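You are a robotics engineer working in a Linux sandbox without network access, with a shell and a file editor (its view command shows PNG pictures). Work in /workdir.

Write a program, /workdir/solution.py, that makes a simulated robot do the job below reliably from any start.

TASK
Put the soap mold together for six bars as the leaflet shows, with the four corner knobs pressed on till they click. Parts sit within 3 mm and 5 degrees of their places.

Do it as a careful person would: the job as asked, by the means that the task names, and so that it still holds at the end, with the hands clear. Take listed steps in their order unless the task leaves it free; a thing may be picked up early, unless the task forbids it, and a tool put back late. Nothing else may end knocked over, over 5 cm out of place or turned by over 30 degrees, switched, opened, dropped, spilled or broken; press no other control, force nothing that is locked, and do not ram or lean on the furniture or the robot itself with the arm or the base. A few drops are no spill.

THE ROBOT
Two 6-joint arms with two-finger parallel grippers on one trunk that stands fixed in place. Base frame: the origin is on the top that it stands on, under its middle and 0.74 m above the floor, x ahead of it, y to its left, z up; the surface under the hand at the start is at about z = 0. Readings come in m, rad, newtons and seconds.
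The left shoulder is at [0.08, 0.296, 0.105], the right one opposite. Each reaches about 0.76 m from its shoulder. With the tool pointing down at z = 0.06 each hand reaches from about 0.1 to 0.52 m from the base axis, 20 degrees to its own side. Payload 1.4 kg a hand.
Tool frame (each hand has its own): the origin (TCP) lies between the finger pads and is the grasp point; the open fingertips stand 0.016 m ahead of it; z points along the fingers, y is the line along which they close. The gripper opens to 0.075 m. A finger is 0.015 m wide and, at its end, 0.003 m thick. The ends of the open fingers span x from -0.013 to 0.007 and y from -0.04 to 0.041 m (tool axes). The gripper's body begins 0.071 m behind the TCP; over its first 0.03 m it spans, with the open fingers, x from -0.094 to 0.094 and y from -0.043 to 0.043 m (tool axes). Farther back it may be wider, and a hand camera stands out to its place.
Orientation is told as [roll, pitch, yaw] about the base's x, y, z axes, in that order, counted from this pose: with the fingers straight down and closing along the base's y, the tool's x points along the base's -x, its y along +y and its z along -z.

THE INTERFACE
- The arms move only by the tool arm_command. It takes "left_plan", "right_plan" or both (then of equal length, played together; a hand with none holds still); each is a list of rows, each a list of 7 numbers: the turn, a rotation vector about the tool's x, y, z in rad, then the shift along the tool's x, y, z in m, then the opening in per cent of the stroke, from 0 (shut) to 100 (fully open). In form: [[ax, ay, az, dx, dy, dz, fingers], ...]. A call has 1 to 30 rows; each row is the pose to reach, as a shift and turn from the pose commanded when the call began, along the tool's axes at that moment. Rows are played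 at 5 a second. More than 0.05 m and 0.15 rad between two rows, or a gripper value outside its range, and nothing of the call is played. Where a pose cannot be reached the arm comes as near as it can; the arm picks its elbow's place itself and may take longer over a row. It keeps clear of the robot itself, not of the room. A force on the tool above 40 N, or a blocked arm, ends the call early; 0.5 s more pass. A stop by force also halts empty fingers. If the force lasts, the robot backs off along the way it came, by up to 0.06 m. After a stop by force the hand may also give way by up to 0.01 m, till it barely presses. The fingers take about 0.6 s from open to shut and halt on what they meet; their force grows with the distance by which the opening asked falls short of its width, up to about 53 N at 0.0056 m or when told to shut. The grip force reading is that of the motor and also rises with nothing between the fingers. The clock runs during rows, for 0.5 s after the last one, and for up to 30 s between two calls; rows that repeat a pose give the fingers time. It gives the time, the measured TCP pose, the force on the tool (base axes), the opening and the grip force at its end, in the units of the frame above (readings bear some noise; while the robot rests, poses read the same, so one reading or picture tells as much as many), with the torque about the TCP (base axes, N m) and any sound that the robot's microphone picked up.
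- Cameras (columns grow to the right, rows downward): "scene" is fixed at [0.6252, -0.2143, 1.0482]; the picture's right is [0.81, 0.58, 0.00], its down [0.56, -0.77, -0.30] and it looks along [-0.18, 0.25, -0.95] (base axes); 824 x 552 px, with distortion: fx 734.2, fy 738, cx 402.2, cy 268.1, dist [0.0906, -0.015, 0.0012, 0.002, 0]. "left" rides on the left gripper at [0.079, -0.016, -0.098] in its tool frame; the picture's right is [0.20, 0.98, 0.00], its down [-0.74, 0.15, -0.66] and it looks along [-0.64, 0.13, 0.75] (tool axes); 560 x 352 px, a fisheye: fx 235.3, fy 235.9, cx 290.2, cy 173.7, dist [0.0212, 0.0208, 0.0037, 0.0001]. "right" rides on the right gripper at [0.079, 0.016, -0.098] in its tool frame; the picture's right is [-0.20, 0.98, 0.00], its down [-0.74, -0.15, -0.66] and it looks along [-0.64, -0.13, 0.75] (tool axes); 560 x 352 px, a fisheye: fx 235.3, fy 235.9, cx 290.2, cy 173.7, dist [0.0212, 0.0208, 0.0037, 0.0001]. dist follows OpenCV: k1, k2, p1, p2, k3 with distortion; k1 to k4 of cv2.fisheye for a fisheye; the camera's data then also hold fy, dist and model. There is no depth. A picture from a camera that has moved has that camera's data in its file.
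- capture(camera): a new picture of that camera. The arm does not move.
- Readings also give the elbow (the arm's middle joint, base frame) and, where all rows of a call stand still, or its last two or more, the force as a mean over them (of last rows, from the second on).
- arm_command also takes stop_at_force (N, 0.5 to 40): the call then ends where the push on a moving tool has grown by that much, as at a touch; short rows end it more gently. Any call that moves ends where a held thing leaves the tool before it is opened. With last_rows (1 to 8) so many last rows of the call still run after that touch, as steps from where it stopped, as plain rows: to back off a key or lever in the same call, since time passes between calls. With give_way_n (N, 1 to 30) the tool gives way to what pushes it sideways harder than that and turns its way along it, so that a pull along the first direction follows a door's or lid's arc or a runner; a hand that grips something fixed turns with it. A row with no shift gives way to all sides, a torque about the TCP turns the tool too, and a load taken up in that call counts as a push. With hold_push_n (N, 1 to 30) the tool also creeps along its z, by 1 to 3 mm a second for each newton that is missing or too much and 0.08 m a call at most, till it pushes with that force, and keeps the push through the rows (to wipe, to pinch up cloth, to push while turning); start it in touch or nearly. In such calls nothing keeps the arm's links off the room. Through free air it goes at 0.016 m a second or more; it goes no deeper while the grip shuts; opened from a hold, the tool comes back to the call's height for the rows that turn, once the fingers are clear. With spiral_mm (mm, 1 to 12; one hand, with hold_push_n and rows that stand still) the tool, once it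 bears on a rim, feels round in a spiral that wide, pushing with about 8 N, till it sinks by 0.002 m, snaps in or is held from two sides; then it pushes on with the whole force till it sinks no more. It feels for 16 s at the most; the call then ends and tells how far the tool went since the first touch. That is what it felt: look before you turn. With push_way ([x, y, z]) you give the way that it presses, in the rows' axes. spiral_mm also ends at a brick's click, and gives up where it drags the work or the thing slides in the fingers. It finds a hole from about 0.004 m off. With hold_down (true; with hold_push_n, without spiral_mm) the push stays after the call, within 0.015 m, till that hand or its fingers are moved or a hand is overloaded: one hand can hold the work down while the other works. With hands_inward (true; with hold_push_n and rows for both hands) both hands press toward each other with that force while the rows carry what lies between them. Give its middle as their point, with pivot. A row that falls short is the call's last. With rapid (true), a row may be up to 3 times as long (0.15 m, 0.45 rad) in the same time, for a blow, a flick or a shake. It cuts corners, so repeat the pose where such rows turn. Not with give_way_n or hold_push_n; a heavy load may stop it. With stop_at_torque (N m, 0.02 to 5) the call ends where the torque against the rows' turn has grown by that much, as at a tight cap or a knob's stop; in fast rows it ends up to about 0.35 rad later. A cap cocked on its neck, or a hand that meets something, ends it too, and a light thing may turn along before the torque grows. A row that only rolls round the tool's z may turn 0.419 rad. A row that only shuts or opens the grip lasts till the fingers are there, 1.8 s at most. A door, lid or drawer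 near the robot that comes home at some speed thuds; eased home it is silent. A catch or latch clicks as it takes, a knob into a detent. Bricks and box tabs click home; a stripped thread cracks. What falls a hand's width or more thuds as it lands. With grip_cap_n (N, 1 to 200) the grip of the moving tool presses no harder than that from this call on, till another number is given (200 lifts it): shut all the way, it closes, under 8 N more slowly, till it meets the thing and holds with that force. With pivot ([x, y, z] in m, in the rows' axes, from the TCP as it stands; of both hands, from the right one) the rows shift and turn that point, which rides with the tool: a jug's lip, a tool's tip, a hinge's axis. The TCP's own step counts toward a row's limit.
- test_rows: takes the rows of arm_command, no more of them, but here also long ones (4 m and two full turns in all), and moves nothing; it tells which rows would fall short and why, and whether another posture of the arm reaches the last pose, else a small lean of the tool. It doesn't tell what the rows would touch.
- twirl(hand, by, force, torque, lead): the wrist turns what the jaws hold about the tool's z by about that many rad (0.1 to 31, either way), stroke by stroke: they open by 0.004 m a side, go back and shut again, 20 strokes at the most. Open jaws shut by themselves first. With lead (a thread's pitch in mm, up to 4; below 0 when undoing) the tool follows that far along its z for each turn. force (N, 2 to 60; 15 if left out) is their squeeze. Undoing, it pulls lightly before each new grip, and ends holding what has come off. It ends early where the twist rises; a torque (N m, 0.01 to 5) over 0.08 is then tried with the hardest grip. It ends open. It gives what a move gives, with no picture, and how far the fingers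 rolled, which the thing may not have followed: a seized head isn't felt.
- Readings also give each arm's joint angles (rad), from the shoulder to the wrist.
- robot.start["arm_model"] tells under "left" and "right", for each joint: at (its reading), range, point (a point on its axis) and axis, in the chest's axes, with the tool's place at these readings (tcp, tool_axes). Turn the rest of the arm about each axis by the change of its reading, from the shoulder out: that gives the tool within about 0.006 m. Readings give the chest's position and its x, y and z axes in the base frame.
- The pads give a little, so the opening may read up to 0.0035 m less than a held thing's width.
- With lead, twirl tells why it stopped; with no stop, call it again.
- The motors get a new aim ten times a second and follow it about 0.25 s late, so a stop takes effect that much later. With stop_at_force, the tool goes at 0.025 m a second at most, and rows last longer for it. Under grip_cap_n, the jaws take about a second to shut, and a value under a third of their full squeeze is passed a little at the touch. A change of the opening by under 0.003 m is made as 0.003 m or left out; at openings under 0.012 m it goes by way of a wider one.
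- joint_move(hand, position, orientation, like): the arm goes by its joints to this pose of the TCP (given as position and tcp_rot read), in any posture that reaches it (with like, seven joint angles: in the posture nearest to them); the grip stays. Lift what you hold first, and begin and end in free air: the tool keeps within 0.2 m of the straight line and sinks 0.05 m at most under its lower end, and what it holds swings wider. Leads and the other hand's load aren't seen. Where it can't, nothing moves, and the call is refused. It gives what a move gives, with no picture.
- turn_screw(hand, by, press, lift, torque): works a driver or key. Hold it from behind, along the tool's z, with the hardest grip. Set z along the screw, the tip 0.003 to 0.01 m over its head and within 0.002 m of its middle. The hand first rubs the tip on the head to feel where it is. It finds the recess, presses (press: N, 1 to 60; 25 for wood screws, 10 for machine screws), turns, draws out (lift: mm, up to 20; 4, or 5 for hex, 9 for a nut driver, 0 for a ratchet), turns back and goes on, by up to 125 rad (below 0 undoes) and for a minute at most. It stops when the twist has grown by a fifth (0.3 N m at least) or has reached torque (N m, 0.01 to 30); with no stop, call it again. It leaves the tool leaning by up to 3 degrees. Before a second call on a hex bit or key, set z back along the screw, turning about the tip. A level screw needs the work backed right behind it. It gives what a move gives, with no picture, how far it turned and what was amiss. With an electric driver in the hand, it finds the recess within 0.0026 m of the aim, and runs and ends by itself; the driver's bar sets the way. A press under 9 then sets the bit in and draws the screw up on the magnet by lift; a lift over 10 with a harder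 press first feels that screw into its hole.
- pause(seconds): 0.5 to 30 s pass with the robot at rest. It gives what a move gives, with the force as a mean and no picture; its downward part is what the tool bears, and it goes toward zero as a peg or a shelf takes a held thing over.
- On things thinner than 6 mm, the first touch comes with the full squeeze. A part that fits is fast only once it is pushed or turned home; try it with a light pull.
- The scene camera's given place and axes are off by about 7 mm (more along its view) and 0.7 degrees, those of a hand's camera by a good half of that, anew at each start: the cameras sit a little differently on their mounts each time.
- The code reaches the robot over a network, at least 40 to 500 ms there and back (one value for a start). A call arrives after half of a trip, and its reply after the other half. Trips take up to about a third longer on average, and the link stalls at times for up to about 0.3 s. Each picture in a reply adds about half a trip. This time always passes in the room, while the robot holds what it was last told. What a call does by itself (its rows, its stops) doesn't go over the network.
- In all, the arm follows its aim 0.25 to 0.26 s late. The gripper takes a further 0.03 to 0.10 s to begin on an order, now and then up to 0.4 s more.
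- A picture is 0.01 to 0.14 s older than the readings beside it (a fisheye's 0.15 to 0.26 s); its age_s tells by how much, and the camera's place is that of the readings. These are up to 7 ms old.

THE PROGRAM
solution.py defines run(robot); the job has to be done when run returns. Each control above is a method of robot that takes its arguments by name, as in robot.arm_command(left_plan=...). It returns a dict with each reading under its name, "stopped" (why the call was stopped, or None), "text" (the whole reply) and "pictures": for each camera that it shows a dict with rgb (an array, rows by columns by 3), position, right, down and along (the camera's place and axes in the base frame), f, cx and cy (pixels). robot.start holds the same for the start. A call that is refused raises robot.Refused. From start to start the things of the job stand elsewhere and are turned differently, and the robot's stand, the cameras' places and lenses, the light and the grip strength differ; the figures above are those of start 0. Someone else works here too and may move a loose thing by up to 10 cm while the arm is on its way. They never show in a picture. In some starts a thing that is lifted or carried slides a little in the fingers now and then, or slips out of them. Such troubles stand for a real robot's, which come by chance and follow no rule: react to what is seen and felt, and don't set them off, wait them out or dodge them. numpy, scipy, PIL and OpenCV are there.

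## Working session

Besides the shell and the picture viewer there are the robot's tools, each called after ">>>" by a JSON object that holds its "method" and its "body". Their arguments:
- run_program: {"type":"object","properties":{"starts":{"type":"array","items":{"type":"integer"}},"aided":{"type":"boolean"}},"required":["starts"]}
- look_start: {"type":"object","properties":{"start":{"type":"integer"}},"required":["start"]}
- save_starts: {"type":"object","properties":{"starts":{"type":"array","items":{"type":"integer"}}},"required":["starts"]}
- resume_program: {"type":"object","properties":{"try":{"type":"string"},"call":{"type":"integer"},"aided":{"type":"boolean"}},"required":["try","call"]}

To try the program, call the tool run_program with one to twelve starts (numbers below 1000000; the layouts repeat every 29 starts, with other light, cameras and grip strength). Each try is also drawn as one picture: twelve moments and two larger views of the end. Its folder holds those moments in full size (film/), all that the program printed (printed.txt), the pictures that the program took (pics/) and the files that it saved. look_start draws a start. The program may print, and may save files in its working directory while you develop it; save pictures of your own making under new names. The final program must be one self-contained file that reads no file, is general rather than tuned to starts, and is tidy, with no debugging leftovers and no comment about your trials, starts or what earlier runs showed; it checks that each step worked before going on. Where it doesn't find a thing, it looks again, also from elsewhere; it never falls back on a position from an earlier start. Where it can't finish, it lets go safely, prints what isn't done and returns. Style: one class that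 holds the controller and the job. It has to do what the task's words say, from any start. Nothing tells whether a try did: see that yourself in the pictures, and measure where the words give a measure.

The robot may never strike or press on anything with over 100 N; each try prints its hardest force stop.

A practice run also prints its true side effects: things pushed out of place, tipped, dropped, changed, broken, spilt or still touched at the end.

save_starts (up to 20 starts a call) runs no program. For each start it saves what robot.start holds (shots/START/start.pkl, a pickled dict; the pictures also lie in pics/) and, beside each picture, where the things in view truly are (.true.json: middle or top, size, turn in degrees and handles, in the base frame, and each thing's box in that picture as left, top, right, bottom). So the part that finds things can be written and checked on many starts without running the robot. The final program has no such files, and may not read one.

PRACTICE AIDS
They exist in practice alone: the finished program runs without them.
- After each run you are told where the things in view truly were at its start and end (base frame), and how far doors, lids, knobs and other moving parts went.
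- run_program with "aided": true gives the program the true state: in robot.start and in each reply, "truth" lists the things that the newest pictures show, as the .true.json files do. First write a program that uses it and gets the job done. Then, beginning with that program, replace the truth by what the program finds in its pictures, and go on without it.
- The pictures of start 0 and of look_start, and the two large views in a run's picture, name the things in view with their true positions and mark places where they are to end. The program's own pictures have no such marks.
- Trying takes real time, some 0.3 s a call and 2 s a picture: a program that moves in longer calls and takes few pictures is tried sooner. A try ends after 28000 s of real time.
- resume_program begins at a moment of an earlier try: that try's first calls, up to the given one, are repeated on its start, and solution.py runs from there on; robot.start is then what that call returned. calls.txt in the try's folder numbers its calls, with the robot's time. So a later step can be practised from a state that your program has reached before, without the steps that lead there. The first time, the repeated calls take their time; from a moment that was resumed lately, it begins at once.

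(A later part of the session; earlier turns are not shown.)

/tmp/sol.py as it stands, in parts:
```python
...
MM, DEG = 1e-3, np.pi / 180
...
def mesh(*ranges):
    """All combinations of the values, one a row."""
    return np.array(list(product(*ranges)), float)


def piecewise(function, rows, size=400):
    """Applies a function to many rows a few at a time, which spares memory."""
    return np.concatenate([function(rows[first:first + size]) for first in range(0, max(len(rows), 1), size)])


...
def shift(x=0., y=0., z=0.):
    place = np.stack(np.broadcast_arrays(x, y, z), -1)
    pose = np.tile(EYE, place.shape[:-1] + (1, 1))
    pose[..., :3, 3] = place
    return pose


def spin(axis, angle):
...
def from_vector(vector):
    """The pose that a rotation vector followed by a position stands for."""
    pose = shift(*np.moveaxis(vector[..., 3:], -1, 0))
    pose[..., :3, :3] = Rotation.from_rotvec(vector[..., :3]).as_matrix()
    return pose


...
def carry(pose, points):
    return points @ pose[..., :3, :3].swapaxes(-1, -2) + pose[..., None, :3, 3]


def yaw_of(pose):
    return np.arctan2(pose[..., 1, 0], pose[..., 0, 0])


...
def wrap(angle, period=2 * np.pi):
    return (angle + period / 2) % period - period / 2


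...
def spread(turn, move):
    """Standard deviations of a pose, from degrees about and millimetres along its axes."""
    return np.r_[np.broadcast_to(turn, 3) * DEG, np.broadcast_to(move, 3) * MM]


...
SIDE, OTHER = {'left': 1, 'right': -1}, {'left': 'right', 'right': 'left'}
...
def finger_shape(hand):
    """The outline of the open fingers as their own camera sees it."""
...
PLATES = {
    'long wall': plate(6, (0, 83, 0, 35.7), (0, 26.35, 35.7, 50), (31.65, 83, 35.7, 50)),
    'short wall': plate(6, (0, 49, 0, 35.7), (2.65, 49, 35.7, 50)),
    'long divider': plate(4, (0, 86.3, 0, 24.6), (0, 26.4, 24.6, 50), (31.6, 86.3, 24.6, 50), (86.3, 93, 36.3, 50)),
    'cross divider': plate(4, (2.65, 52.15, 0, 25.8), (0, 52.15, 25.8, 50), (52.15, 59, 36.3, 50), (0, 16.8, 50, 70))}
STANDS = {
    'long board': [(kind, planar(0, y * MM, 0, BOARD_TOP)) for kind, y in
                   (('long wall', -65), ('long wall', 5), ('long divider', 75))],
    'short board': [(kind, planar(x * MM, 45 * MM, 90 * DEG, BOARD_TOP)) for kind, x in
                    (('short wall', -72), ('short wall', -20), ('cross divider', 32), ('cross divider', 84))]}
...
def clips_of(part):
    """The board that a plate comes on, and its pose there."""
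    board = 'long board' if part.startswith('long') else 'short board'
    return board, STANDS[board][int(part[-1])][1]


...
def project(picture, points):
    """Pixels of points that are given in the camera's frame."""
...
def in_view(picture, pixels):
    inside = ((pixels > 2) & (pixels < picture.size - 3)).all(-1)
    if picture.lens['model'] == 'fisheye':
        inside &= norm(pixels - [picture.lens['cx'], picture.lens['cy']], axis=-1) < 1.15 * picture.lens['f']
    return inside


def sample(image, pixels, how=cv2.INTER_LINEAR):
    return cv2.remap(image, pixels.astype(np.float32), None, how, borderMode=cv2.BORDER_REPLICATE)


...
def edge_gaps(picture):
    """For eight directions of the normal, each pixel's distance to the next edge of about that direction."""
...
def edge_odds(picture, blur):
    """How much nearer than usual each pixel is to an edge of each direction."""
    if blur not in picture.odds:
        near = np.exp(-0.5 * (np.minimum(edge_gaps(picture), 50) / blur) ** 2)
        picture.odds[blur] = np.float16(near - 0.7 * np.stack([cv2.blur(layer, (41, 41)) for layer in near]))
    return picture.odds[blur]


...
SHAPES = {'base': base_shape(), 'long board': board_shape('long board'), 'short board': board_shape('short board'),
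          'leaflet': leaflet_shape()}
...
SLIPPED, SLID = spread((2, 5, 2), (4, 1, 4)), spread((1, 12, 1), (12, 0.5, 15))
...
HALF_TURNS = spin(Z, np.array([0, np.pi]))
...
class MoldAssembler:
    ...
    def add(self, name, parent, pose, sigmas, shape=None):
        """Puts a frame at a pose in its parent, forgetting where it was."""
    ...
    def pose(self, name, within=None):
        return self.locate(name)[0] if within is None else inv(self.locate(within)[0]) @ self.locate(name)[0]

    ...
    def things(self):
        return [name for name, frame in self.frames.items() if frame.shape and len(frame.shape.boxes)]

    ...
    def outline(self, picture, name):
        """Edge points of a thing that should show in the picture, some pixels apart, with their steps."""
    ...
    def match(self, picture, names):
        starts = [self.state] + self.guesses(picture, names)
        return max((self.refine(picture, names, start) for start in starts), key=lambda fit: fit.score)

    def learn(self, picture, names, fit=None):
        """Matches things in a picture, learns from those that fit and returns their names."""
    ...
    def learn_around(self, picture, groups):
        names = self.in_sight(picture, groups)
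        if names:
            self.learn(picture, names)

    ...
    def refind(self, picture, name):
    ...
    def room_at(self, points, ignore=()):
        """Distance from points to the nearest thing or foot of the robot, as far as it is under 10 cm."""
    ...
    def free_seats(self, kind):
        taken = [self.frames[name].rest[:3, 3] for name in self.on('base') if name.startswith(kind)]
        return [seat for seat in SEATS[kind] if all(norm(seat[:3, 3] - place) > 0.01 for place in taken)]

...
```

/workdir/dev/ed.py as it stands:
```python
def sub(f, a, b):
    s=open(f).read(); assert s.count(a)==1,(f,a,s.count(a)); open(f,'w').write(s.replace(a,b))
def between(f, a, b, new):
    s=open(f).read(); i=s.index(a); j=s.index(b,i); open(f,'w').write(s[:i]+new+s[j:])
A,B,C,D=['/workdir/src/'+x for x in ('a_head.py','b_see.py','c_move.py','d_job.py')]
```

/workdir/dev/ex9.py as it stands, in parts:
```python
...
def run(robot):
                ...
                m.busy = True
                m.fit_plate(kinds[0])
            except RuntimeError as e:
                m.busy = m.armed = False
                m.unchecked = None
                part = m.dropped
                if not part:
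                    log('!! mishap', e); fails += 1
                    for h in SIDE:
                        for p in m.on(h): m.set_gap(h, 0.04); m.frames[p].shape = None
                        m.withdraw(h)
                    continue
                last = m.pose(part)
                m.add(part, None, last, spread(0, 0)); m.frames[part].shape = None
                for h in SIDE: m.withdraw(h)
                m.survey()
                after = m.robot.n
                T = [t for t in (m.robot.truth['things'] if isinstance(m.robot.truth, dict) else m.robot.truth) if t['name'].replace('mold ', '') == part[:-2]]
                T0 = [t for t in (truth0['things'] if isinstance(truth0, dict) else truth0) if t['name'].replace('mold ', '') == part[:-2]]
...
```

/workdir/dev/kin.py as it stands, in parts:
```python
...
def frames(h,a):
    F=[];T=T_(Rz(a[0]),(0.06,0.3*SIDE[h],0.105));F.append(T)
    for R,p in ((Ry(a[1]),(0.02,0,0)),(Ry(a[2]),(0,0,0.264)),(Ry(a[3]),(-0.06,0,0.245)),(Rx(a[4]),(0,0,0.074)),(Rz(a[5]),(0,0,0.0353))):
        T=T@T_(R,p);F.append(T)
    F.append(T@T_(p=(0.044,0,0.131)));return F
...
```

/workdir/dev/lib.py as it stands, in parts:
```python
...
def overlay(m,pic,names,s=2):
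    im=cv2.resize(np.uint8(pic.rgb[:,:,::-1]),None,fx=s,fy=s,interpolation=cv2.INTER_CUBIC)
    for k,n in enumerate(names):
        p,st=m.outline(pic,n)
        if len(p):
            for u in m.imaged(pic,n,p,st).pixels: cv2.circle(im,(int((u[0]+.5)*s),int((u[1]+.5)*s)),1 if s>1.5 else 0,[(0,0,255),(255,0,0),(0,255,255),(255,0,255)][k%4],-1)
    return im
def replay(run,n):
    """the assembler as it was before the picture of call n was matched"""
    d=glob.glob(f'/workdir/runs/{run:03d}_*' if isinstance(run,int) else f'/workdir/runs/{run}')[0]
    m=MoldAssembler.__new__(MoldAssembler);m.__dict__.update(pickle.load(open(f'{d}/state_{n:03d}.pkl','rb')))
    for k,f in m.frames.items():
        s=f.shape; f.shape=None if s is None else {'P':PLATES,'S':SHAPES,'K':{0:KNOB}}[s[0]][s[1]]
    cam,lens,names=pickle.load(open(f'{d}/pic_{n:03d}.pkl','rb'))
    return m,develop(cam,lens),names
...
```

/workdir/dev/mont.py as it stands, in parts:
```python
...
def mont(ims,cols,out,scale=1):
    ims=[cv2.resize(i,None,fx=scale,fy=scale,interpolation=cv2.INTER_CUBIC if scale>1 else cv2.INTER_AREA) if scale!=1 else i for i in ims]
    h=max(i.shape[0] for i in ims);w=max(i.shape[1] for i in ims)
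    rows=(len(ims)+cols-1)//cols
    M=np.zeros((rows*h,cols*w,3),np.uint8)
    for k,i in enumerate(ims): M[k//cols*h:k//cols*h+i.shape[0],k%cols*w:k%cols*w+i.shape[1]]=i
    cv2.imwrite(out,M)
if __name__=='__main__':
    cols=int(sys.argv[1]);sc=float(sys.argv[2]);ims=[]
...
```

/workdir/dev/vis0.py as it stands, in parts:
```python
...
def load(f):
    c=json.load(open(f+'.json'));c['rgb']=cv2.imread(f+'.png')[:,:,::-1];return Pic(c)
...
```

```bash
cd /workdir/dev; export OMP_NUM_THREADS=1 OPENBLAS_NUM_THREADS=1; cat mont.py; cat > d1.py <<'EOF'
from lib import *
def records():
    out=[]
    for d in sorted(glob.glob('/workdir/runs/022_*/records.pkl')+glob.glob('/workdir/runs/023_*/records.pkl')):
        for r in pickle.load(open(d,'rb')):
            r['run']=d.split('/')[-2];out.append(r)
    return out
if __name__=='__main__':
  ims=[]
  for i,r in enumerate(records()):
    m,after,_=replay(r['run'],r['after']);_,before,_=replay(r['run'],r['before'])
    c=project(after,carry(inv(m.pose('scene')),np.array([r['true']['centre']])))[0].astype(int)
    diff=np.abs(cv2.GaussianBlur(after.smooth-before.smooth,(0,0),1)).max(2)
    def crop(im): return cv2.getRectSubPix(np.uint8(im.clip(0,255)),(190,150),tuple(map(float,c)))
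    im=np.hstack([crop(after.rgb[:,:,::-1]),crop(np.dstack([diff*8]*3))]);cv2.putText(im,f"{i} {r['part']}",(2,12),0,0.45,(0,0,255))
    ims.append(im);print(i,r['run'],r['part'],r['views'],np.median(diff).round(1),np.percentile(diff,90).round(1))
  ims+=[ims[0]*0]*(-len(ims)%4)
  cv2.imwrite('m.png',np.vstack([np.hstack(ims[k:k+4]) for k in range(0,len(ims),4)]))
EOF
python3 d1.py
```

```text
import sys,cv2,numpy as np
def mont(ims,cols,out,scale=1):
    ims=[cv2.resize(i,None,fx=scale,fy=scale,interpolation=cv2.INTER_CUBIC if scale>1 else cv2.INTER_AREA) if scale!=1 else i for i in ims]
    h=max(i.shape[0] for i in ims);w=max(i.shape[1] for i in ims)
    rows=(len(ims)+cols-1)//cols
    M=np.zeros((rows*h,cols*w,3),np.uint8)
    for k,i in enumerate(ims): M[k//cols*h:k//cols*h+i.shape[0],k%cols*w:k%cols*w+i.shape[1]]=i
    cv2.imwrite(out,M)
if __name__=='__main__':
    cols=int(sys.argv[1]);sc=float(sys.argv[2]);ims=[]
    for f in sys.argv[3:]:
        i=cv2.imread(f);cv2.putText(i,f.split('/')[-1][:-4],(3,14),0,0.5,(0,255,255),1);ims.append(i)
    mont(ims,cols,'/workdir/dev/m.png',sc)
def crop(f,x0,y0,w,h,s=5,gamma=1,step=20):
    i=cv2.imread(f) if isinstance(f,str) else f
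    i=i[y0:y0+h,x0:x0+w]; i=(255*(i/255.)**gamma).astype(np.uint8); i=cv2.resize(i,None,fx=s,fy=s,interpolation=cv2.INTER_CUBIC)
    for x in range((x0+9)//10*10,x0+w,10):
        X=int((x-x0+.5)*s); cv2.line(i,(X,0),(X,6),(0,0,255),1)
        if x%step==0: cv2.putText(i,str(x),(X-12,18),0,0.4,(0,0,255),1)
    for y in range((y0+9)//10*10,y0+h,10):
        Y=int((y-y0+.5)*s); cv2.line(i,(0,Y),(6,Y),(0,0,255),1)
        if y%step==0: cv2.putText(i,str(y),(8,Y+4),0,0.4,(0,0,255),1)
    return i
0 022_start0 long wall 0 [106, 109] 0.8 1.8
1 022_start0 short wall 0 [130, 133] 0.8 1.7
2 022_start0 short wall 1 [155, 158] 0.7 1.5
3 022_start0 long divider 2 [184] 0.8 1.8
4 022_start0 cross divider 2 [] 0.7 1.6
5 022_start13 long wall 1 [70, 73] 1.0 3.7
6 022_start13 long wall 0 [270, 273] 1.0 4.1
7 022_start13 short wall 0 [295, 298] 0.9 2.0
8 022_start13 short wall 1 [330, 333] 0.9 2.3
9 022_start13 cross divider 3 [418, 421] 1.0 2.4
10 022_start2 long wall 1 [88, 92] 0.8 3.1
11 022_start2 short wall 1 [157, 160] 0.8 3.2
12 022_start2 long divider 2 [281, 285] 0.8 4.2
13 022_start23 long wall 0 [151, 154] 1.5 3.5
14 022_start23 short wall 0 [214, 217] 1.6 4.1
15 022_start23 long divider 2 [247, 250] 1.6 4.3
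16 022_start23 cross divider 2 [271, 274] 1.5 3.5
17 022_start23 cross divider 3 [295, 298] 1.6 3.7
18 022_start5 long wall 1 [86, 89] 1.5 3.2
19 022_start5 long wall 0 [110, 113] 1.5 3.4
20 022_start5 short wall 0 [145, 148] 1.5 3.0
21 022_start5 short wall 1 [169, 172] 1.5 3.1
22 022_start5 cross divider 2 [420, 423] 1.4 2.7
23 022_start5 cross divider 3 [546, 549] 1.4 2.8
```

View /workdir/dev/m.png

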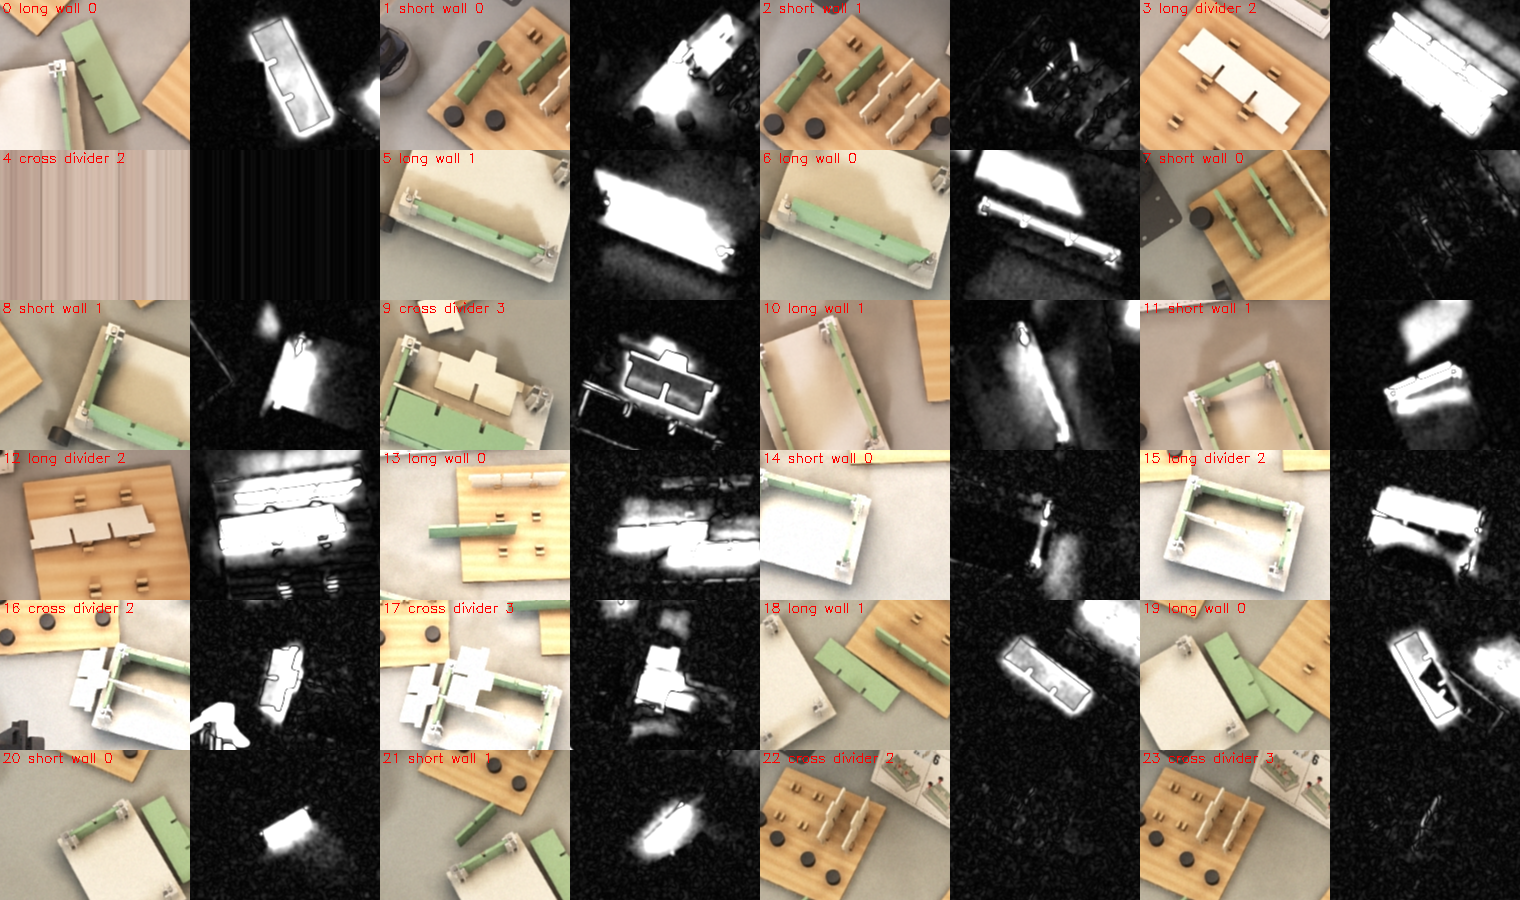

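```bash
cd /workdir/dev; export OMP_NUM_THREADS=1 OPENBLAS_NUM_THREADS=1; cat > d2.py <<'EOF'
from d1 import *
CENTRE=shift(z=0.025)
def changes(picture, before):
    change = cv2.GaussianBlur(abs(picture.smooth - before.smooth).max(2), (0, 0), 1.5)
    return np.clip((change - 2 * np.median(change)) / 10, 0, 1)
def support(self, picture, shape, poses, blur):
    some = np.flatnonzero((shape.points[:, Y] > shape.thickness / 2 - 1e-6))[::5]
    view = np.float32(inv(self.pose(picture.camera)) @ poses)
    points = np.float32(shape.points[some])
    pixels = project(picture, carry(view, points))
    steps = project(picture, carry(view, points + np.float32(shape.steps[some]))) - pixels
    sector = np.int32(np.round(np.arctan2(steps[..., 0], -steps[..., 1]) * 8 / np.pi)) % 8
    column, row = np.moveaxis(np.int32(np.clip(pixels + 0.5, 0, picture.size - 1)), -1, 0)
    odds = edge_odds(picture, blur)[sector, row, column] * in_view(picture, pixels)
    if hasattr(picture, 'news'): odds = odds * picture.news[row, column]
    lengths = norm(steps, axis=-1)
    facing = abs((view[:, :3, Y] * view[:, :3, 3]).sum(1)) / norm(view[:, :3, 3], axis=1)
    return (odds * lengths).sum(1) / np.maximum(lengths.max(1), 1e-6) / len(some) * np.minimum(0.6 + facing, 1)
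def strew(self, picture, count, place):
    rnd = self.random
    spots = mesh(np.arange(-0.3, 0.3, 0.004), np.arange(-0.3, 0.3, 0.004), [0.003, 0.02, 0.045, 0.08]) + [*place[:2], 0]
    pixels = project(picture, carry(inv(self.pose(picture.camera)), spots))
    weights = sample(cv2.blur(picture.news,(9,9)), pixels.reshape(150, -1, 2)).ravel().astype(float) ** 2 * in_view(picture, pixels) * np.exp(-norm((spots - place)[:, :2], axis=1) / 0.08) + 1e-12
    spots = spots[rnd.choice(len(spots), count, p=weights / weights.sum())]
    roll = rnd.choice([-np.pi / 2, 0, np.pi / 2], count) + rnd.normal(0, 0.3, count) * rnd.random(count)*2
    return shift(*spots.T) @ spin(Z, rnd.uniform(0, 2 * np.pi, count)) @ spin(Y, rnd.normal(0, 0.15, count)) @ spin(X, roll) @ inv(CENTRE)
def hunt(self, name, pictures, poses):
    shape, eye = PLATES[name[:-2]], self.pose('scene')[:3, 3]
    corners = mesh([-shape.half, shape.half], [0], [0, 0.05])
    def merit(poses, blur):
        lowest = carry(poses, corners)[..., Z].min(1)
        return sum(piecewise(lambda some: support(self, picture, shape, some, blur * (1 if picture.camera=='scene' else 1.5)), poses, 2000) for picture in pictures) + 10 * np.minimum(lowest + 0.003, 0) - KL * lowest
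    def varied(poses, size):
        count = len(poses)
        sizes = size * self.random.random((count, 1)) * (self.random.random((count, 7)) < 0.6)
        steps = self.random.normal(0, np.r_[spread((20, 8, 10), (6, 5, 5)), 0.02], (count, 7)) * sizes
        return shift(*(steps[:, 6:] * (poses[:, :3, 3] - eye)).T) @ poses @ CENTRE @ from_vector(steps[:, :6]) @ inv(CENTRE)
    for blur, keep, rounds in ((5, 600, 6), (3.375, 200, 12), (2.25, 100, 14)):
        merits = merit(poses, blur)
        best = np.argsort(-merits)[:keep]
        poses, merits = poses[best], merits[best]
        for _ in range(rounds):
            tries = varied(np.repeat(poses, 6, 0), blur / 3)
            tries = np.concatenate([poses[:, None], tries.reshape(-1, 6, 4, 4)], 1)
            values = np.c_[merits, merit(tries[:, 1:].reshape(-1, 4, 4), blur).reshape(-1, 6)]
            pick = np.arange(len(poses)), values.argmax(1)
            poses, merits = tries[pick], values[pick]
    order = np.argsort(-merits)
    return poses[order], merits[order]
KL=1.0
def desc(P): return f"{(P@CENTRE)[:3,3].round(3)} y{wrap(yaw_of(P),np.pi)/DEG:.0f} t{np.arccos(P[2,2].clip(-1,1))/DEG:.0f}"
if __name__=='__main__':
  R=records();ims=[]
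  for i in map(int,sys.argv[1:]) if sys.argv[1:] else [0,1,3,5,8,9,10,11,12,13,14,15,16,17,18,19,20,21]:
    r=R[i];t=time.time();part=r['part']
    m,after,_=replay(r['run'],r['after']);_,before,_=replay(r['run'],r['before'])
    m,view,_=replay(r['run'],r['views'][0]);m.learn_around(view,['base',*STANDS])
    after.news=changes(after,before)
    P,M=hunt(m,part,[after],strew(m,after,20000,r['last'][:3,3]))
    o=f"{i} {part} true {r['true']['centre']} y{wrap(r['true']['yaw'],180):.0f} t{r['true']['tilt']} | {desc(P[0])} {M[0]:.2f} |"
    eye=m.pose('scene')[:3,3];S=np.repeat(P,30,0);S=shift(*(m.random.normal(0,0.025,(len(S),1))*(S[:,:3,3]-eye)).T)@S
    P,M=hunt(m,part,[after,view],np.r_[S,strew(m,after,10000,P[0,:3,3])])
    m.add(part,None,P[0],spread(3,3),PLATES[part[:-2]]);fit=m.match(view,[part]);m.learn(view,[part],fit)
    print(o,desc(P[0]),f'{M[0]:.2f} |',desc(m.pose(part)),f'q{fit.quality[part]:.2f}/{fit.counts[part]} {time.time()-t:.0f}s',flush=True)
    ims.append(overlay(m,view,[part],1))
  mont(ims,4,'m.png',0.7)
EOF
python3 d2.py
```

```text
0 long wall 0 true [0.44, -0.032, 0.003] y-28 t90 | [ 0.446 -0.028  0.007] y-28 t91 0.75 | [ 0.446 -0.028  0.004] y-28 t88 1.24 | [ 0.446 -0.028  0.004] y-28 t90 q0.95/160 4s
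1 short wall 0 true [0.144, 0.065, 0.044] y89 t11 | [0.141 0.074 0.034] y88 t16 0.50 | [0.138 0.074 0.016] y86 t94 0.73 | [0.137 0.074 0.013] y85 t95 q0.70/49 3s
3 long divider 2 true [0.635, 0.126, 0.019] y-5 t107 | [0.643 0.122 0.027] y-3 t110 0.70 | [0.643 0.125 0.02 ] y-6 t107 1.04 | [0.642 0.125 0.02 ] y-5 t107 q0.89/145 5s
5 long wall 1 true [0.398, -0.179, 0.047] y-57 t0 | [ 0.389 -0.186  0.032] y-56 t26 0.43 | [ 0.41  -0.171  0.033] y-61 t113 0.61 | [ 0.411 -0.172  0.036] y-58 t110 q0.52/100 4s
8 short wall 1 true [0.396, -0.073, 0.047] y33 t0 | [ 0.399 -0.062  0.036] y34 t32 0.41 | [ 0.396 -0.072  0.047] y33 t29 0.81 | [ 0.392 -0.07   0.05 ] y30 t32 q0.83/107 3s
9 cross divider 3 true [0.502, -0.124, 0.024] y-57 t90 | [ 0.497 -0.132  0.019] y-59 t56 0.68 | [ 0.495 -0.134  0.025] y-58 t91 1.05 | [ 0.496 -0.135  0.025] y-58 t92 q0.66/95 4s
10 long wall 1 true [0.319, 0.123, 0.08] y13 t12 | [ 0.403 -0.099  0.018] y85 t46 0.40 | [0.316 0.131 0.076] y16 t14 0.70 | [0.315 0.129 0.078] y15 t11 q0.79/140 4s
11 short wall 1 true [0.392, 0.201, 0.085] y-77 t14 | [0.389 0.206 0.031] y-73 t32 0.43 | [0.387 0.208 0.083] y-74 t14 0.87 | [0.385 0.206 0.085] y-76 t13 q0.92/99 3s
12 long divider 2 true [0.436, -0.077, 0.02] y-90 t72 | [ 0.439 -0.07   0.013] y-89 t77 0.70 | [ 0.436 -0.069  0.018] y-89 t76 1.12 | [ 0.436 -0.068  0.02 ] y-89 t72 q0.84/181 5s
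13 long wall 0 true [0.532, 0.061, 0.035] y-2 t0 | [0.526 0.049 0.044] y2 t13 0.42 | [0.527 0.053 0.033] y-2 t4 0.68 | [0.527 0.054 0.032] y-3 t1 q0.93/114 4s
14 short wall 0 true [0.49, -0.17, 0.087] y70 t13 | [ 0.492 -0.198  0.044] y63 t130 0.34 | [ 0.482 -0.177  0.085] y70 t17 0.78 | [ 0.484 -0.176  0.086] y69 t13 q0.88/104 3s
15 long divider 2 true [0.402, -0.144, 0.063] y-24 t8 | [ 0.395 -0.156  0.036] y-12 t112 0.41 | [ 0.391 -0.152  0.02 ] y-22 t104 0.58 | [ 0.391 -0.152  0.021] y-21 t105 q0.45/58 5s
16 cross divider 2 true [0.28, -0.088, 0.018] y73 t62 | [ 0.264 -0.089  0.009] y74 t66 0.62 | [ 0.266 -0.09   0.015] y73 t63 1.26 | [ 0.267 -0.09   0.012] y73 t63 q0.87/127 4s
17 cross divider 3 true [0.375, -0.084, 0.082] y72 t92 | [ 0.36  -0.074  0.046] y67 t101 0.62 | [ 0.361 -0.085  0.081] y71 t89 1.05 | [ 0.361 -0.085  0.082] y71 t91 q0.75/140 4s
18 long wall 1 true [0.545, -0.061, 0.003] y-3 t90 | [ 0.552 -0.066  0.037] y1 t117 0.75 | [ 0.546 -0.059  0.003] y-3 t89 1.16 | [ 0.546 -0.058  0.003] y-3 t90 q0.89/129 4s
19 long wall 0 true [0.471, -0.065, 0.009] y-26 t90 | [ 0.477 -0.066  0.027] y-24 t93 0.72 | [ 0.472 -0.063  0.009] y-25 t90 1.11 | [ 0.472 -0.063  0.01 ] y-26 t90 q0.92/157 4s
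20 short wall 0 true [0.344, -0.13, 0.047] y65 t0 | [ 0.343 -0.131  0.03 ] y54 t111 0.45 | [ 0.349 -0.135  0.033] y65 t47 0.75 | [ 0.348 -0.139  0.035] y66 t45 q0.69/45 3s
21 short wall 1 true [0.285, -0.085, 0.025] y81 t0 | [ 0.286 -0.091  0.036] y35 t118 0.48 | [ 0.289 -0.086  0.023] y77 t4 0.78 | [ 0.287 -0.085  0.024] y81 t1 q0.88/101 3s
```

```bash
cd /workdir/dev; export OMP_NUM_THREADS=1 OPENBLAS_NUM_THREADS=1; cat > d3.py <<'EOF'
from d1 import *
from d2 import CENTRE,changes,desc
import os
USE=int(os.environ.get('USE',1))
def unexplained(self, picture):
    mask = np.ones(picture.size[::-1], np.float32)
    for name in self.things() + [picture.camera.replace('camera','fingers')]*(picture.camera!='scene'):
        points, steps = self.outline(picture, name)
        ends = [project(picture, carry(self.pose(name, picture.camera), points + side * steps)) for side in (-1, 1)]
        along = (ends[1] - ends[0]); along *= 4 / (norm(along, axis=1)[:, None] + 1e-9); mid = (ends[0] + ends[1]) / 2
        cv2.polylines(mask, np.int32(np.stack([mid - along, mid + along], 1).round()), False, 0.2, 3)
    return cv2.blur(mask, (3, 3))
def odds_of(picture, blur):
    key=('new',blur)
    if key not in picture.odds:
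        gaps=edge_gaps(picture);out=[]
        for g in gaps:
            d=cv2.distanceTransform(np.uint8((g>0)|(picture.news<0.5)),cv2.DIST_L2,3)
            near=np.exp(-0.5*(np.minimum(d,50)/blur)**2)
            out.append(near-0.7*cv2.blur(near,(41,41)))
        picture.odds[key]=np.float16(out)
    return picture.odds[key]
def support(self, picture, shape, poses, blur):
    some = np.flatnonzero((shape.points[:, Y] > shape.thickness / 2 - 1e-6))[::5]
    view = np.float32(inv(self.pose(picture.camera)) @ poses)
    points = np.float32(shape.points[some])
    pixels = project(picture, carry(view, points))
    steps = project(picture, carry(view, points + np.float32(shape.steps[some]))) - pixels
    sector = np.int32(np.round(np.arctan2(steps[..., 0], -steps[..., 1]) * 8 / np.pi)) % 8
    column, row = np.moveaxis(np.int32(np.clip(pixels + 0.5, 0, picture.size - 1)), -1, 0)
    odds = odds_of(picture, blur)[sector, row, column] * in_view(picture, pixels)
    lengths = norm(steps, axis=-1)
    facing = abs((view[:, :3, Y] * view[:, :3, 3]).sum(1)) / norm(view[:, :3, 3], axis=1)
    return (odds * lengths).sum(1) / np.maximum(lengths.max(1), 1e-6) / len(some) * np.minimum(KF + facing, 1)
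KF=float(os.environ.get('KF',0.7))
def strew(self, count, pose, reach):
    rnd = self.random
    place=(pose@CENTRE)[:3,3]
    wild=rnd.random(count)
    spots = place[:2]+rnd.normal(0,reach,(count,2))*wild[:,None]
    roll = rnd.choice([-np.pi / 2, 0, np.pi / 2], count) + rnd.normal(0, 0.5, count) * rnd.random(count)
    P=shift(*spots.T) @ spin(Z, yaw_of(pose)+rnd.choice([0,np.pi],count)+rnd.normal(0, 2, count)*wild*rnd.random(count)) @ spin(Y, rnd.normal(0, 0.15, count)) @ spin(X, roll) @ inv(CENTRE)
    low=carry(P,mesh([-0.05,0.05],[0],[0,0.05]))[...,Z].min(1)
    return shift(z=rnd.choice([0.003,0.003,0.012,0.024,0.04,0.075],count)-low)@P
def hunt(self, name, pictures, poses):
    shape, eye = PLATES[name[:-2]], self.pose('scene')[:3, 3]
    corners = mesh([-shape.half, shape.half], [0], [0, 0.05])
    inner = mesh(np.linspace(-0.8, 0.8, 15) * shape.half, [0], np.arange(5, 46, 8) * MM)
    def merit(poses, blur):
        lowest = carry(poses, corners)[..., Z].min(1)
        return sum(piecewise(lambda some: support(self, picture, shape, some, blur * (1 if picture.camera=='scene' else 1.5)), poses, 2000) for picture in pictures) + 10 * np.minimum(lowest + 0.003, 0) - KL * lowest
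    def varied(poses, size):
        count = len(poses)
        sizes = size * self.random.random((count, 1)) * (self.random.random((count, 7)) < 0.6)
        steps = self.random.normal(0, np.r_[spread((20, 8, 10), (6, 5, 5)), 0.02], (count, 7)) * sizes
        return shift(*(steps[:, 6:] * (poses[:, :3, 3] - eye)).T) @ poses @ CENTRE @ from_vector(steps[:, :6]) @ inv(CENTRE)
    for blur, keep, rounds in ((5, 800, 6), (3.375, 250, 12), (2.25, 100, 14)):
        merits = merit(poses, blur)
        best = np.argsort(-merits)[:keep]
        poses, merits = poses[best], merits[best]
        for _ in range(rounds):
            tries = varied(np.repeat(poses, 6, 0), blur / 3)
            tries = np.concatenate([poses[:, None], tries.reshape(-1, 6, 4, 4)], 1)
            values = np.c_[merits, merit(tries[:, 1:].reshape(-1, 4, 4), blur).reshape(-1, 6)]
            pick = np.arange(len(poses)), values.argmax(1)
            poses, merits = tries[pick], values[pick]
    order = np.argsort(-merits)
    return poses[order], merits[order]
KL=1.0
if __name__=='__main__':
  R=records();ims=[]
  for i in map(int,sys.argv[1:]) if sys.argv[1:] else [0,1,3,5,8,9,10,11,12,13,14,15,16,17,18,19,20,21]:
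    r=R[i];t=time.time();part=r['part']
    m,after,_=replay(r['run'],r['after']);_,before,_=replay(r['run'],r['before'])
    for name in SHAPES: m.refind(after,name)
    after.news=unexplained(m,after)*(changes(after,before) if USE else 1)
    P,M=hunt(m,part,[after],strew(m,30000,r['last'],0.08))
    m,view,_=replay(r['run'],r['views'][0]);m.learn_around(view,['base',*STANDS]);view.news=unexplained(m,view)
    o=f"{i} {part} true {r['true']['centre']} y{wrap(r['true']['yaw'],180):.0f} t{r['true']['tilt']} | {desc(P[0])} {M[0]:.2f} |"
    eye=m.pose('scene')[:3,3];S=np.repeat(P,30,0);S=shift(*(m.random.normal(0,0.025,(len(S),1))*(S[:,:3,3]-eye)).T)@S
    P,M=hunt(m,part,[after,view],np.r_[S,strew(m,15000,P[0],0.03)])
    m.add(part,None,P[0],spread(3,3),PLATES[part[:-2]]);fit=m.match(view,[part]);m.learn(view,[part],fit)
    E=m.pose(part);ok=norm((E@CENTRE)[:3,3]-r['true']['centre'])<0.022 and abs(np.arccos(E[2,2].clip(-1,1))/DEG-r['true']['tilt'])<6
    print('ok ' if ok else 'BAD',o,f'{M[0]:.2f} |',desc(m.pose(part)),f'q{fit.quality[part]:.2f}/{fit.counts[part]} {time.time()-t:.0f}s',flush=True)
    ims.append(overlay(m,view,[part],1))
  mont(ims,4,'m.png',0.7)
EOF
(USE=0 python3 d3.py > /tmp/u0.txt &  USE=1 python3 d3.py > /tmp/u1.txt; wait); cut -c1-3 /tmp/u0.txt | tr '\n' ' '; echo; cut -c1-3 /tmp/u1.txt | tr '\n' ' '; echo; grep BAD /tmp/u0.txt; echo; grep BAD /tmp/u1.txt
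```

```text
Traceback (most recent call last):
  File "/workdir/dev/d3.py", line 78, in <module>
    m,view,_=replay(r['run'],r['views'][0]);m.learn_around(view,['base',*STANDS]);view.news=unexplained(m,view)
                                                                                            ~~~~~~~~~~~^^^^^^^^
  File "/workdir/dev/d3.py", line 8, in unexplained
    points, steps = self.outline(picture, name)
                    ~~~~~~~~~~~~^^^^^^^^^^^^^^^
  File "/tmp/sol.py", line 653, in outline
    points, steps = knob_outline(inv(view)[:3, 3]) if shape is KNOB else (shape.points, shape.steps)
                                                                          ^^^^^^^^^^^^
AttributeError: 'NoneType' object has no attribute 'points'
Traceback (most recent call last):
  File "/workdir/dev/d3.py", line 78, in <module>
    m,view,_=replay(r['run'],r['views'][0]);m.learn_around(view,['base',*STANDS]);view.news=unexplained(m,view)
                                                                                            ~~~~~~~~~~~^^^^^^^^
  File "/workdir/dev/d3.py", line 8, in unexplained
    points, steps = self.outline(picture, name)
                    ~~~~~~~~~~~~^^^^^^^^^^^^^^^
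  File "/tmp/sol.py", line 653, in outline
    points, steps = knob_outline(inv(view)[:3, 3]) if shape is KNOB else (shape.points, shape.steps)
                                                                          ^^^^^^^^^^^^
AttributeError: 'NoneType' object has no attribute 'points'
```

```bash
cd /workdir/dev; export OMP_NUM_THREADS=1 OPENBLAS_NUM_THREADS=1; python3 - <<'EOF'
from ed import *
sub('lib.py',"    cam,lens,names=pickle","    for h in SIDE:\n        if h+' fingers' in m.frames: m.frames[h+' fingers'].shape=finger_shape(h)\n    cam,lens,names=pickle")
EOF
(USE=0 python3 d3.py > /tmp/u0.txt &  USE=1 python3 d3.py > /tmp/u1.txt; wait); cut -c1-3 /tmp/u0.txt | tr '\n' ' '; echo; cut -c1-3 /tmp/u1.txt | tr '\n' ' '; echo; grep BAD /tmp/u0.txt; echo; grep BAD /tmp/u1.txt
```

```text
ok  ok  ok  BAD BAD ok  BAD BAD ok  ok  BAD BAD ok  ok  ok  ok  BAD BAD 
ok  ok  ok  BAD BAD ok  ok  ok  ok  ok  BAD BAD ok  ok  ok  ok  BAD ok  
BAD 5 long wall 1 true [0.398, -0.179, 0.047] y-57 t0 | [ 0.395 -0.192  0.021] y-56 t104 0.46 | 0.58 | [ 0.412 -0.171  0.034] y-58 t107 q0.49/94 6s
BAD 8 short wall 1 true [0.396, -0.073, 0.047] y33 t0 | [ 0.513 -0.118  0.046] y-43 t47 0.53 | 0.75 | [ 0.412 -0.08   0.035] y41 t137 q0.70/48 5s
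BAD 10 long wall 1 true [0.319, 0.123, 0.08] y13 t12 | [0.333 0.122 0.025] y15 t37 0.45 | 0.71 | [0.329 0.118 0.05 ] y11 t18 q0.54/112 6s
BAD 11 short wall 1 true [0.392, 0.201, 0.085] y-77 t14 | [0.557 0.186 0.011] y-86 t85 0.54 | 0.97 | [0.55  0.187 0.034] y-90 t143 q0.00/1 5s
BAD 14 short wall 0 true [0.49, -0.17, 0.087] y70 t13 | [ 0.508 -0.202  0.05 ] y64 t57 0.52 | 0.85 | [ 0.506 -0.199  0.068] y67 t20 q0.62/92 5s
BAD 15 long divider 2 true [0.402, -0.144, 0.063] y-24 t8 | [ 0.407 -0.15   0.005] y-15 t77 0.43 | 0.56 | [ 0.398 -0.151  0.03 ] y-18 t102 q0.48/77 7s
BAD 20 short wall 0 true [0.344, -0.13, 0.047] y65 t0 | [ 0.446 -0.05   0.018] y-26 t93 0.68 | 1.12 | [ 0.442 -0.048  0.014] y-26 t93 q0.80/94 5s
BAD 21 short wall 1 true [0.285, -0.085, 0.025] y81 t0 | [ 0.503 -0.076  0.01 ] y-25 t85 0.59 | 1.05 | [ 0.5   -0.075  0.007] y-26 t84 q0.67/50 5s

BAD 5 long wall 1 true [0.398, -0.179, 0.047] y-57 t0 | [ 0.411 -0.171  0.022] y-54 t83 0.43 | 0.62 | [ 0.41  -0.171  0.036] y-58 t113 q0.49/104 7s
BAD 8 short wall 1 true [0.396, -0.073, 0.047] y33 t0 | [ 0.417 -0.072  0.016] y40 t44 0.37 | 0.76 | [ 0.412 -0.08   0.035] y41 t138 q0.73/45 6s
BAD 14 short wall 0 true [0.49, -0.17, 0.087] y70 t13 | [ 0.506 -0.224  0.049] y70 t36 0.45 | 0.77 | [ 0.507 -0.201  0.066] y64 t22 q0.64/90 5s
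BAD 15 long divider 2 true [0.402, -0.144, 0.063] y-24 t8 | [ 0.4   -0.16   0.039] y-12 t112 0.44 | 0.58 | [ 0.408 -0.154  0.034] y-18 t73 q0.45/106 7s
BAD 20 short wall 0 true [0.344, -0.13, 0.047] y65 t0 | [ 0.36  -0.125  0.043] y25 t51 0.47 | 0.66 | [ 0.355 -0.122  0.038] y22 t51 q0.30/77 6s
```

```bash
cd /workdir/dev; export OMP_NUM_THREADS=1 OPENBLAS_NUM_THREADS=1; cat > d4.py <<'EOF'
from d3 import *
def best_rest(self, name, picture, poses, show=False):
    shape=PLATES[name[:-2]]
    inner = mesh(np.linspace(-0.8, 0.8, 25) * shape.half, [0], np.arange(5, 46, 5) * MM)
    self.frames[name].shape=None
    distinct=[]
    for pose in poses:
        if len(distinct)<5 and self.room_at(carry(pose, inner)).min() > -2.5*MM and all(min(abs(carry(pose,inner)-carry(o@h,inner)).max() for h in HALF_TURNS)>0.012 for o in distinct): distinct.append(pose)
    board, stand = clips_of(name)
    rests=[(p,spread(3,3)) for p in distinct]+[(self.pose(board)@stand,SLIPPED)]
    for seat in self.free_seats(name[:-2]):
        rests+=[(self.pose('base')@seat,spread(1,1)),(self.pose('base')@seat@shift(z=0.02),np.hypot(SLID,spread(2,2)))]
    trials=[]
    for pose,sig in rests:
        self.add(name,None,pose,sig,shape);fit=self.match(picture,[name]);trials.append((fit.score-KQ*fit.counts[name],pose,sig,fit.quality[name]))
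    if show: print('     ',' '.join(f'{t[0]:.0f}/{t[3]:.2f}' for t in trials))
    _,pose,sig,_=max(trials,key=lambda t:t[0]);self.add(name,None,pose,sig,shape)
    fit=self.match(picture,[name]);self.learn(picture,[name],fit);return fit
KQ=0.1
if __name__=='__main__':
  R=records();ims=[];V=int(os.environ.get('V',0))
  for i in map(int,sys.argv[1:]) if sys.argv[1:] else [0,1,2,3,5,7,8,9,10,11,12,13,14,15,16,17,18,19,20,21,22,23]:
    r=R[i];t=time.time();part=r['part']
    m,after,_=replay(r['run'],r['after']);_,before,_=replay(r['run'],r['before'])
    for name in SHAPES: m.refind(after,name)
    after.news=unexplained(m,after)*(changes(after,before) if USE else 1)
    P,M=hunt(m,part,[after],strew(m,30000,r['last'],0.08))
    best_rest(m,part,after,P);E1=m.pose(part);d1=norm((E1@CENTRE)[:3,3]-r['true']['centre'])
    m,view,_=replay(r['run'],r['views'][-V]);m.learn_around(view,['base',*STANDS]);view.news=unexplained(m,view)
    o=f"{i} {part} true {r['true']['centre']} y{wrap(r['true']['yaw'],180):.0f} t{r['true']['tilt']} | first off {d1*1000:.0f} |"
    eye=m.pose('scene')[:3,3];S=np.repeat(P,30,0);S=shift(*(m.random.normal(0,0.025,(len(S),1))*(S[:,:3,3]-eye)).T)@S
    P,M=hunt(m,part,[after,view],np.r_[S,strew(m,15000,E1,0.03)])
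    fit=best_rest(m,part,view,P,len(sys.argv)>1)
    E=m.pose(part);ok=norm((E@CENTRE)[:3,3]-r['true']['centre'])<0.022 and abs(np.arccos(E[2,2].clip(-1,1))/DEG-r['true']['tilt'])<6
    print('ok ' if ok else 'BAD',o,f'{M[0]:.2f} |',desc(m.pose(part)),f'q{fit.quality[part]:.2f}/{fit.counts[part]} {time.time()-t:.0f}s',flush=True)
    ims.append(overlay(m,view,[part],1))
  mont(ims,4,f'm{V}.png',0.7)
EOF
(V=0 python3 d4.py > /tmp/u0.txt &  V=1 python3 d4.py > /tmp/u1.txt; wait); cat /tmp/u0.txt; echo; cut -c1-3 /tmp/u1.txt | tr '\n' ' '; echo; grep BAD /tmp/u1.txt
```

```text
ok  0 long wall 0 true [0.44, -0.032, 0.003] y-28 t90 | first off 8 | 1.27 | [ 0.446 -0.028  0.004] y-28 t90 q0.94/160 9s
ok  1 short wall 0 true [0.144, 0.065, 0.044] y89 t11 | first off 10 | 0.71 | [0.15  0.07  0.043] y88 t11 q0.91/90 8s
ok  2 short wall 1 true [0.207, 0.13, 0.035] y85 t0 | first off 8 | 0.57 | [0.213 0.134 0.036] y85 t0 q0.90/88 7s
ok  3 long divider 2 true [0.635, 0.126, 0.019] y-5 t107 | first off 12 | 0.97 | [0.642 0.125 0.02 ] y-5 t106 q0.89/145 9s
ok  5 long wall 1 true [0.398, -0.179, 0.047] y-57 t0 | first off 5 | 0.61 | [ 0.395 -0.183  0.047] y-58 t0 q0.89/66 10s
ok  7 short wall 0 true [0.152, 0.139, 0.035] y89 t0 | first off 4 | 0.38 | [0.156 0.138 0.035] y89 t1 q0.85/72 8s
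ok  8 short wall 1 true [0.396, -0.073, 0.047] y33 t0 | first off 22 | 0.75 | [ 0.396 -0.076  0.049] y33 t1 q0.89/100 8s
ok  9 cross divider 3 true [0.502, -0.124, 0.024] y-57 t90 | first off 12 | 0.84 | [ 0.497 -0.136  0.024] y-58 t90 q0.66/90 8s
ok  10 long wall 1 true [0.319, 0.123, 0.08] y13 t12 | first off 9 | 0.68 | [0.313 0.128 0.079] y14 t12 q0.80/147 9s
ok  11 short wall 1 true [0.392, 0.201, 0.085] y-77 t14 | first off 11 | 0.75 | [0.384 0.206 0.086] y-77 t15 q0.92/102 8s
ok  12 long divider 2 true [0.436, -0.077, 0.02] y-90 t72 | first off 10 | 1.01 | [ 0.436 -0.068  0.02 ] y-89 t72 q0.84/181 9s
ok  13 long wall 0 true [0.532, 0.061, 0.035] y-2 t0 | first off 15 | 0.76 | [0.529 0.054 0.031] y-2 t1 q0.92/112 9s
ok  14 short wall 0 true [0.49, -0.17, 0.087] y70 t13 | first off 22 | 0.76 | [ 0.484 -0.176  0.086] y70 t13 q0.89/105 8s
ok  15 long divider 2 true [0.402, -0.144, 0.063] y-24 t8 | first off 62 | 0.57 | [ 0.398 -0.148  0.061] y-24 t8 q0.88/132 9s
ok  16 cross divider 2 true [0.28, -0.088, 0.018] y73 t62 | first off 15 | 1.12 | [ 0.267 -0.09   0.012] y73 t64 q0.89/145 8s
ok  17 cross divider 3 true [0.375, -0.084, 0.082] y72 t92 | first off 14 | 0.90 | [ 0.361 -0.085  0.081] y71 t91 q0.76/140 8s
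ok  18 long wall 1 true [0.545, -0.061, 0.003] y-3 t90 | first off 5 | 1.15 | [ 0.546 -0.059  0.003] y-3 t90 q0.89/129 9s
ok  19 long wall 0 true [0.471, -0.065, 0.009] y-26 t90 | first off 3 | 1.20 | [ 0.472 -0.063  0.01 ] y-26 t91 q0.92/157 9s
ok  20 short wall 0 true [0.344, -0.13, 0.047] y65 t0 | first off 2 | 0.65 | [ 0.345 -0.129  0.047] y65 t0 q0.91/79 7s
ok  21 short wall 1 true [0.285, -0.085, 0.025] y81 t0 | first off 77 | 0.84 | [ 0.287 -0.085  0.024] y81 t1 q0.87/103 7s
BAD 22 cross divider 2 true [0.28, 0.139, 0.045] y-80 t0 | first off 53 | 0.37 | [0.229 0.13  0.036] y-79 t0 q0.85/126 8s
ok  23 cross divider 3 true [0.282, 0.141, 0.045] y-80 t5 | first off 13 | 0.59 | [0.281 0.144 0.037] y-79 t4 q0.84/133 7s

ok  ok  ok  ok  ok  ok  ok  ok  ok  ok  ok  ok  ok  ok  ok  ok  ok  ok  ok  ok  BAD ok  
BAD 22 cross divider 2 true [0.28, 0.139, 0.045] y-80 t0 | first off 53 | 0.38 | [0.229 0.13  0.036] y-79 t0 q0.89/124 8s
```

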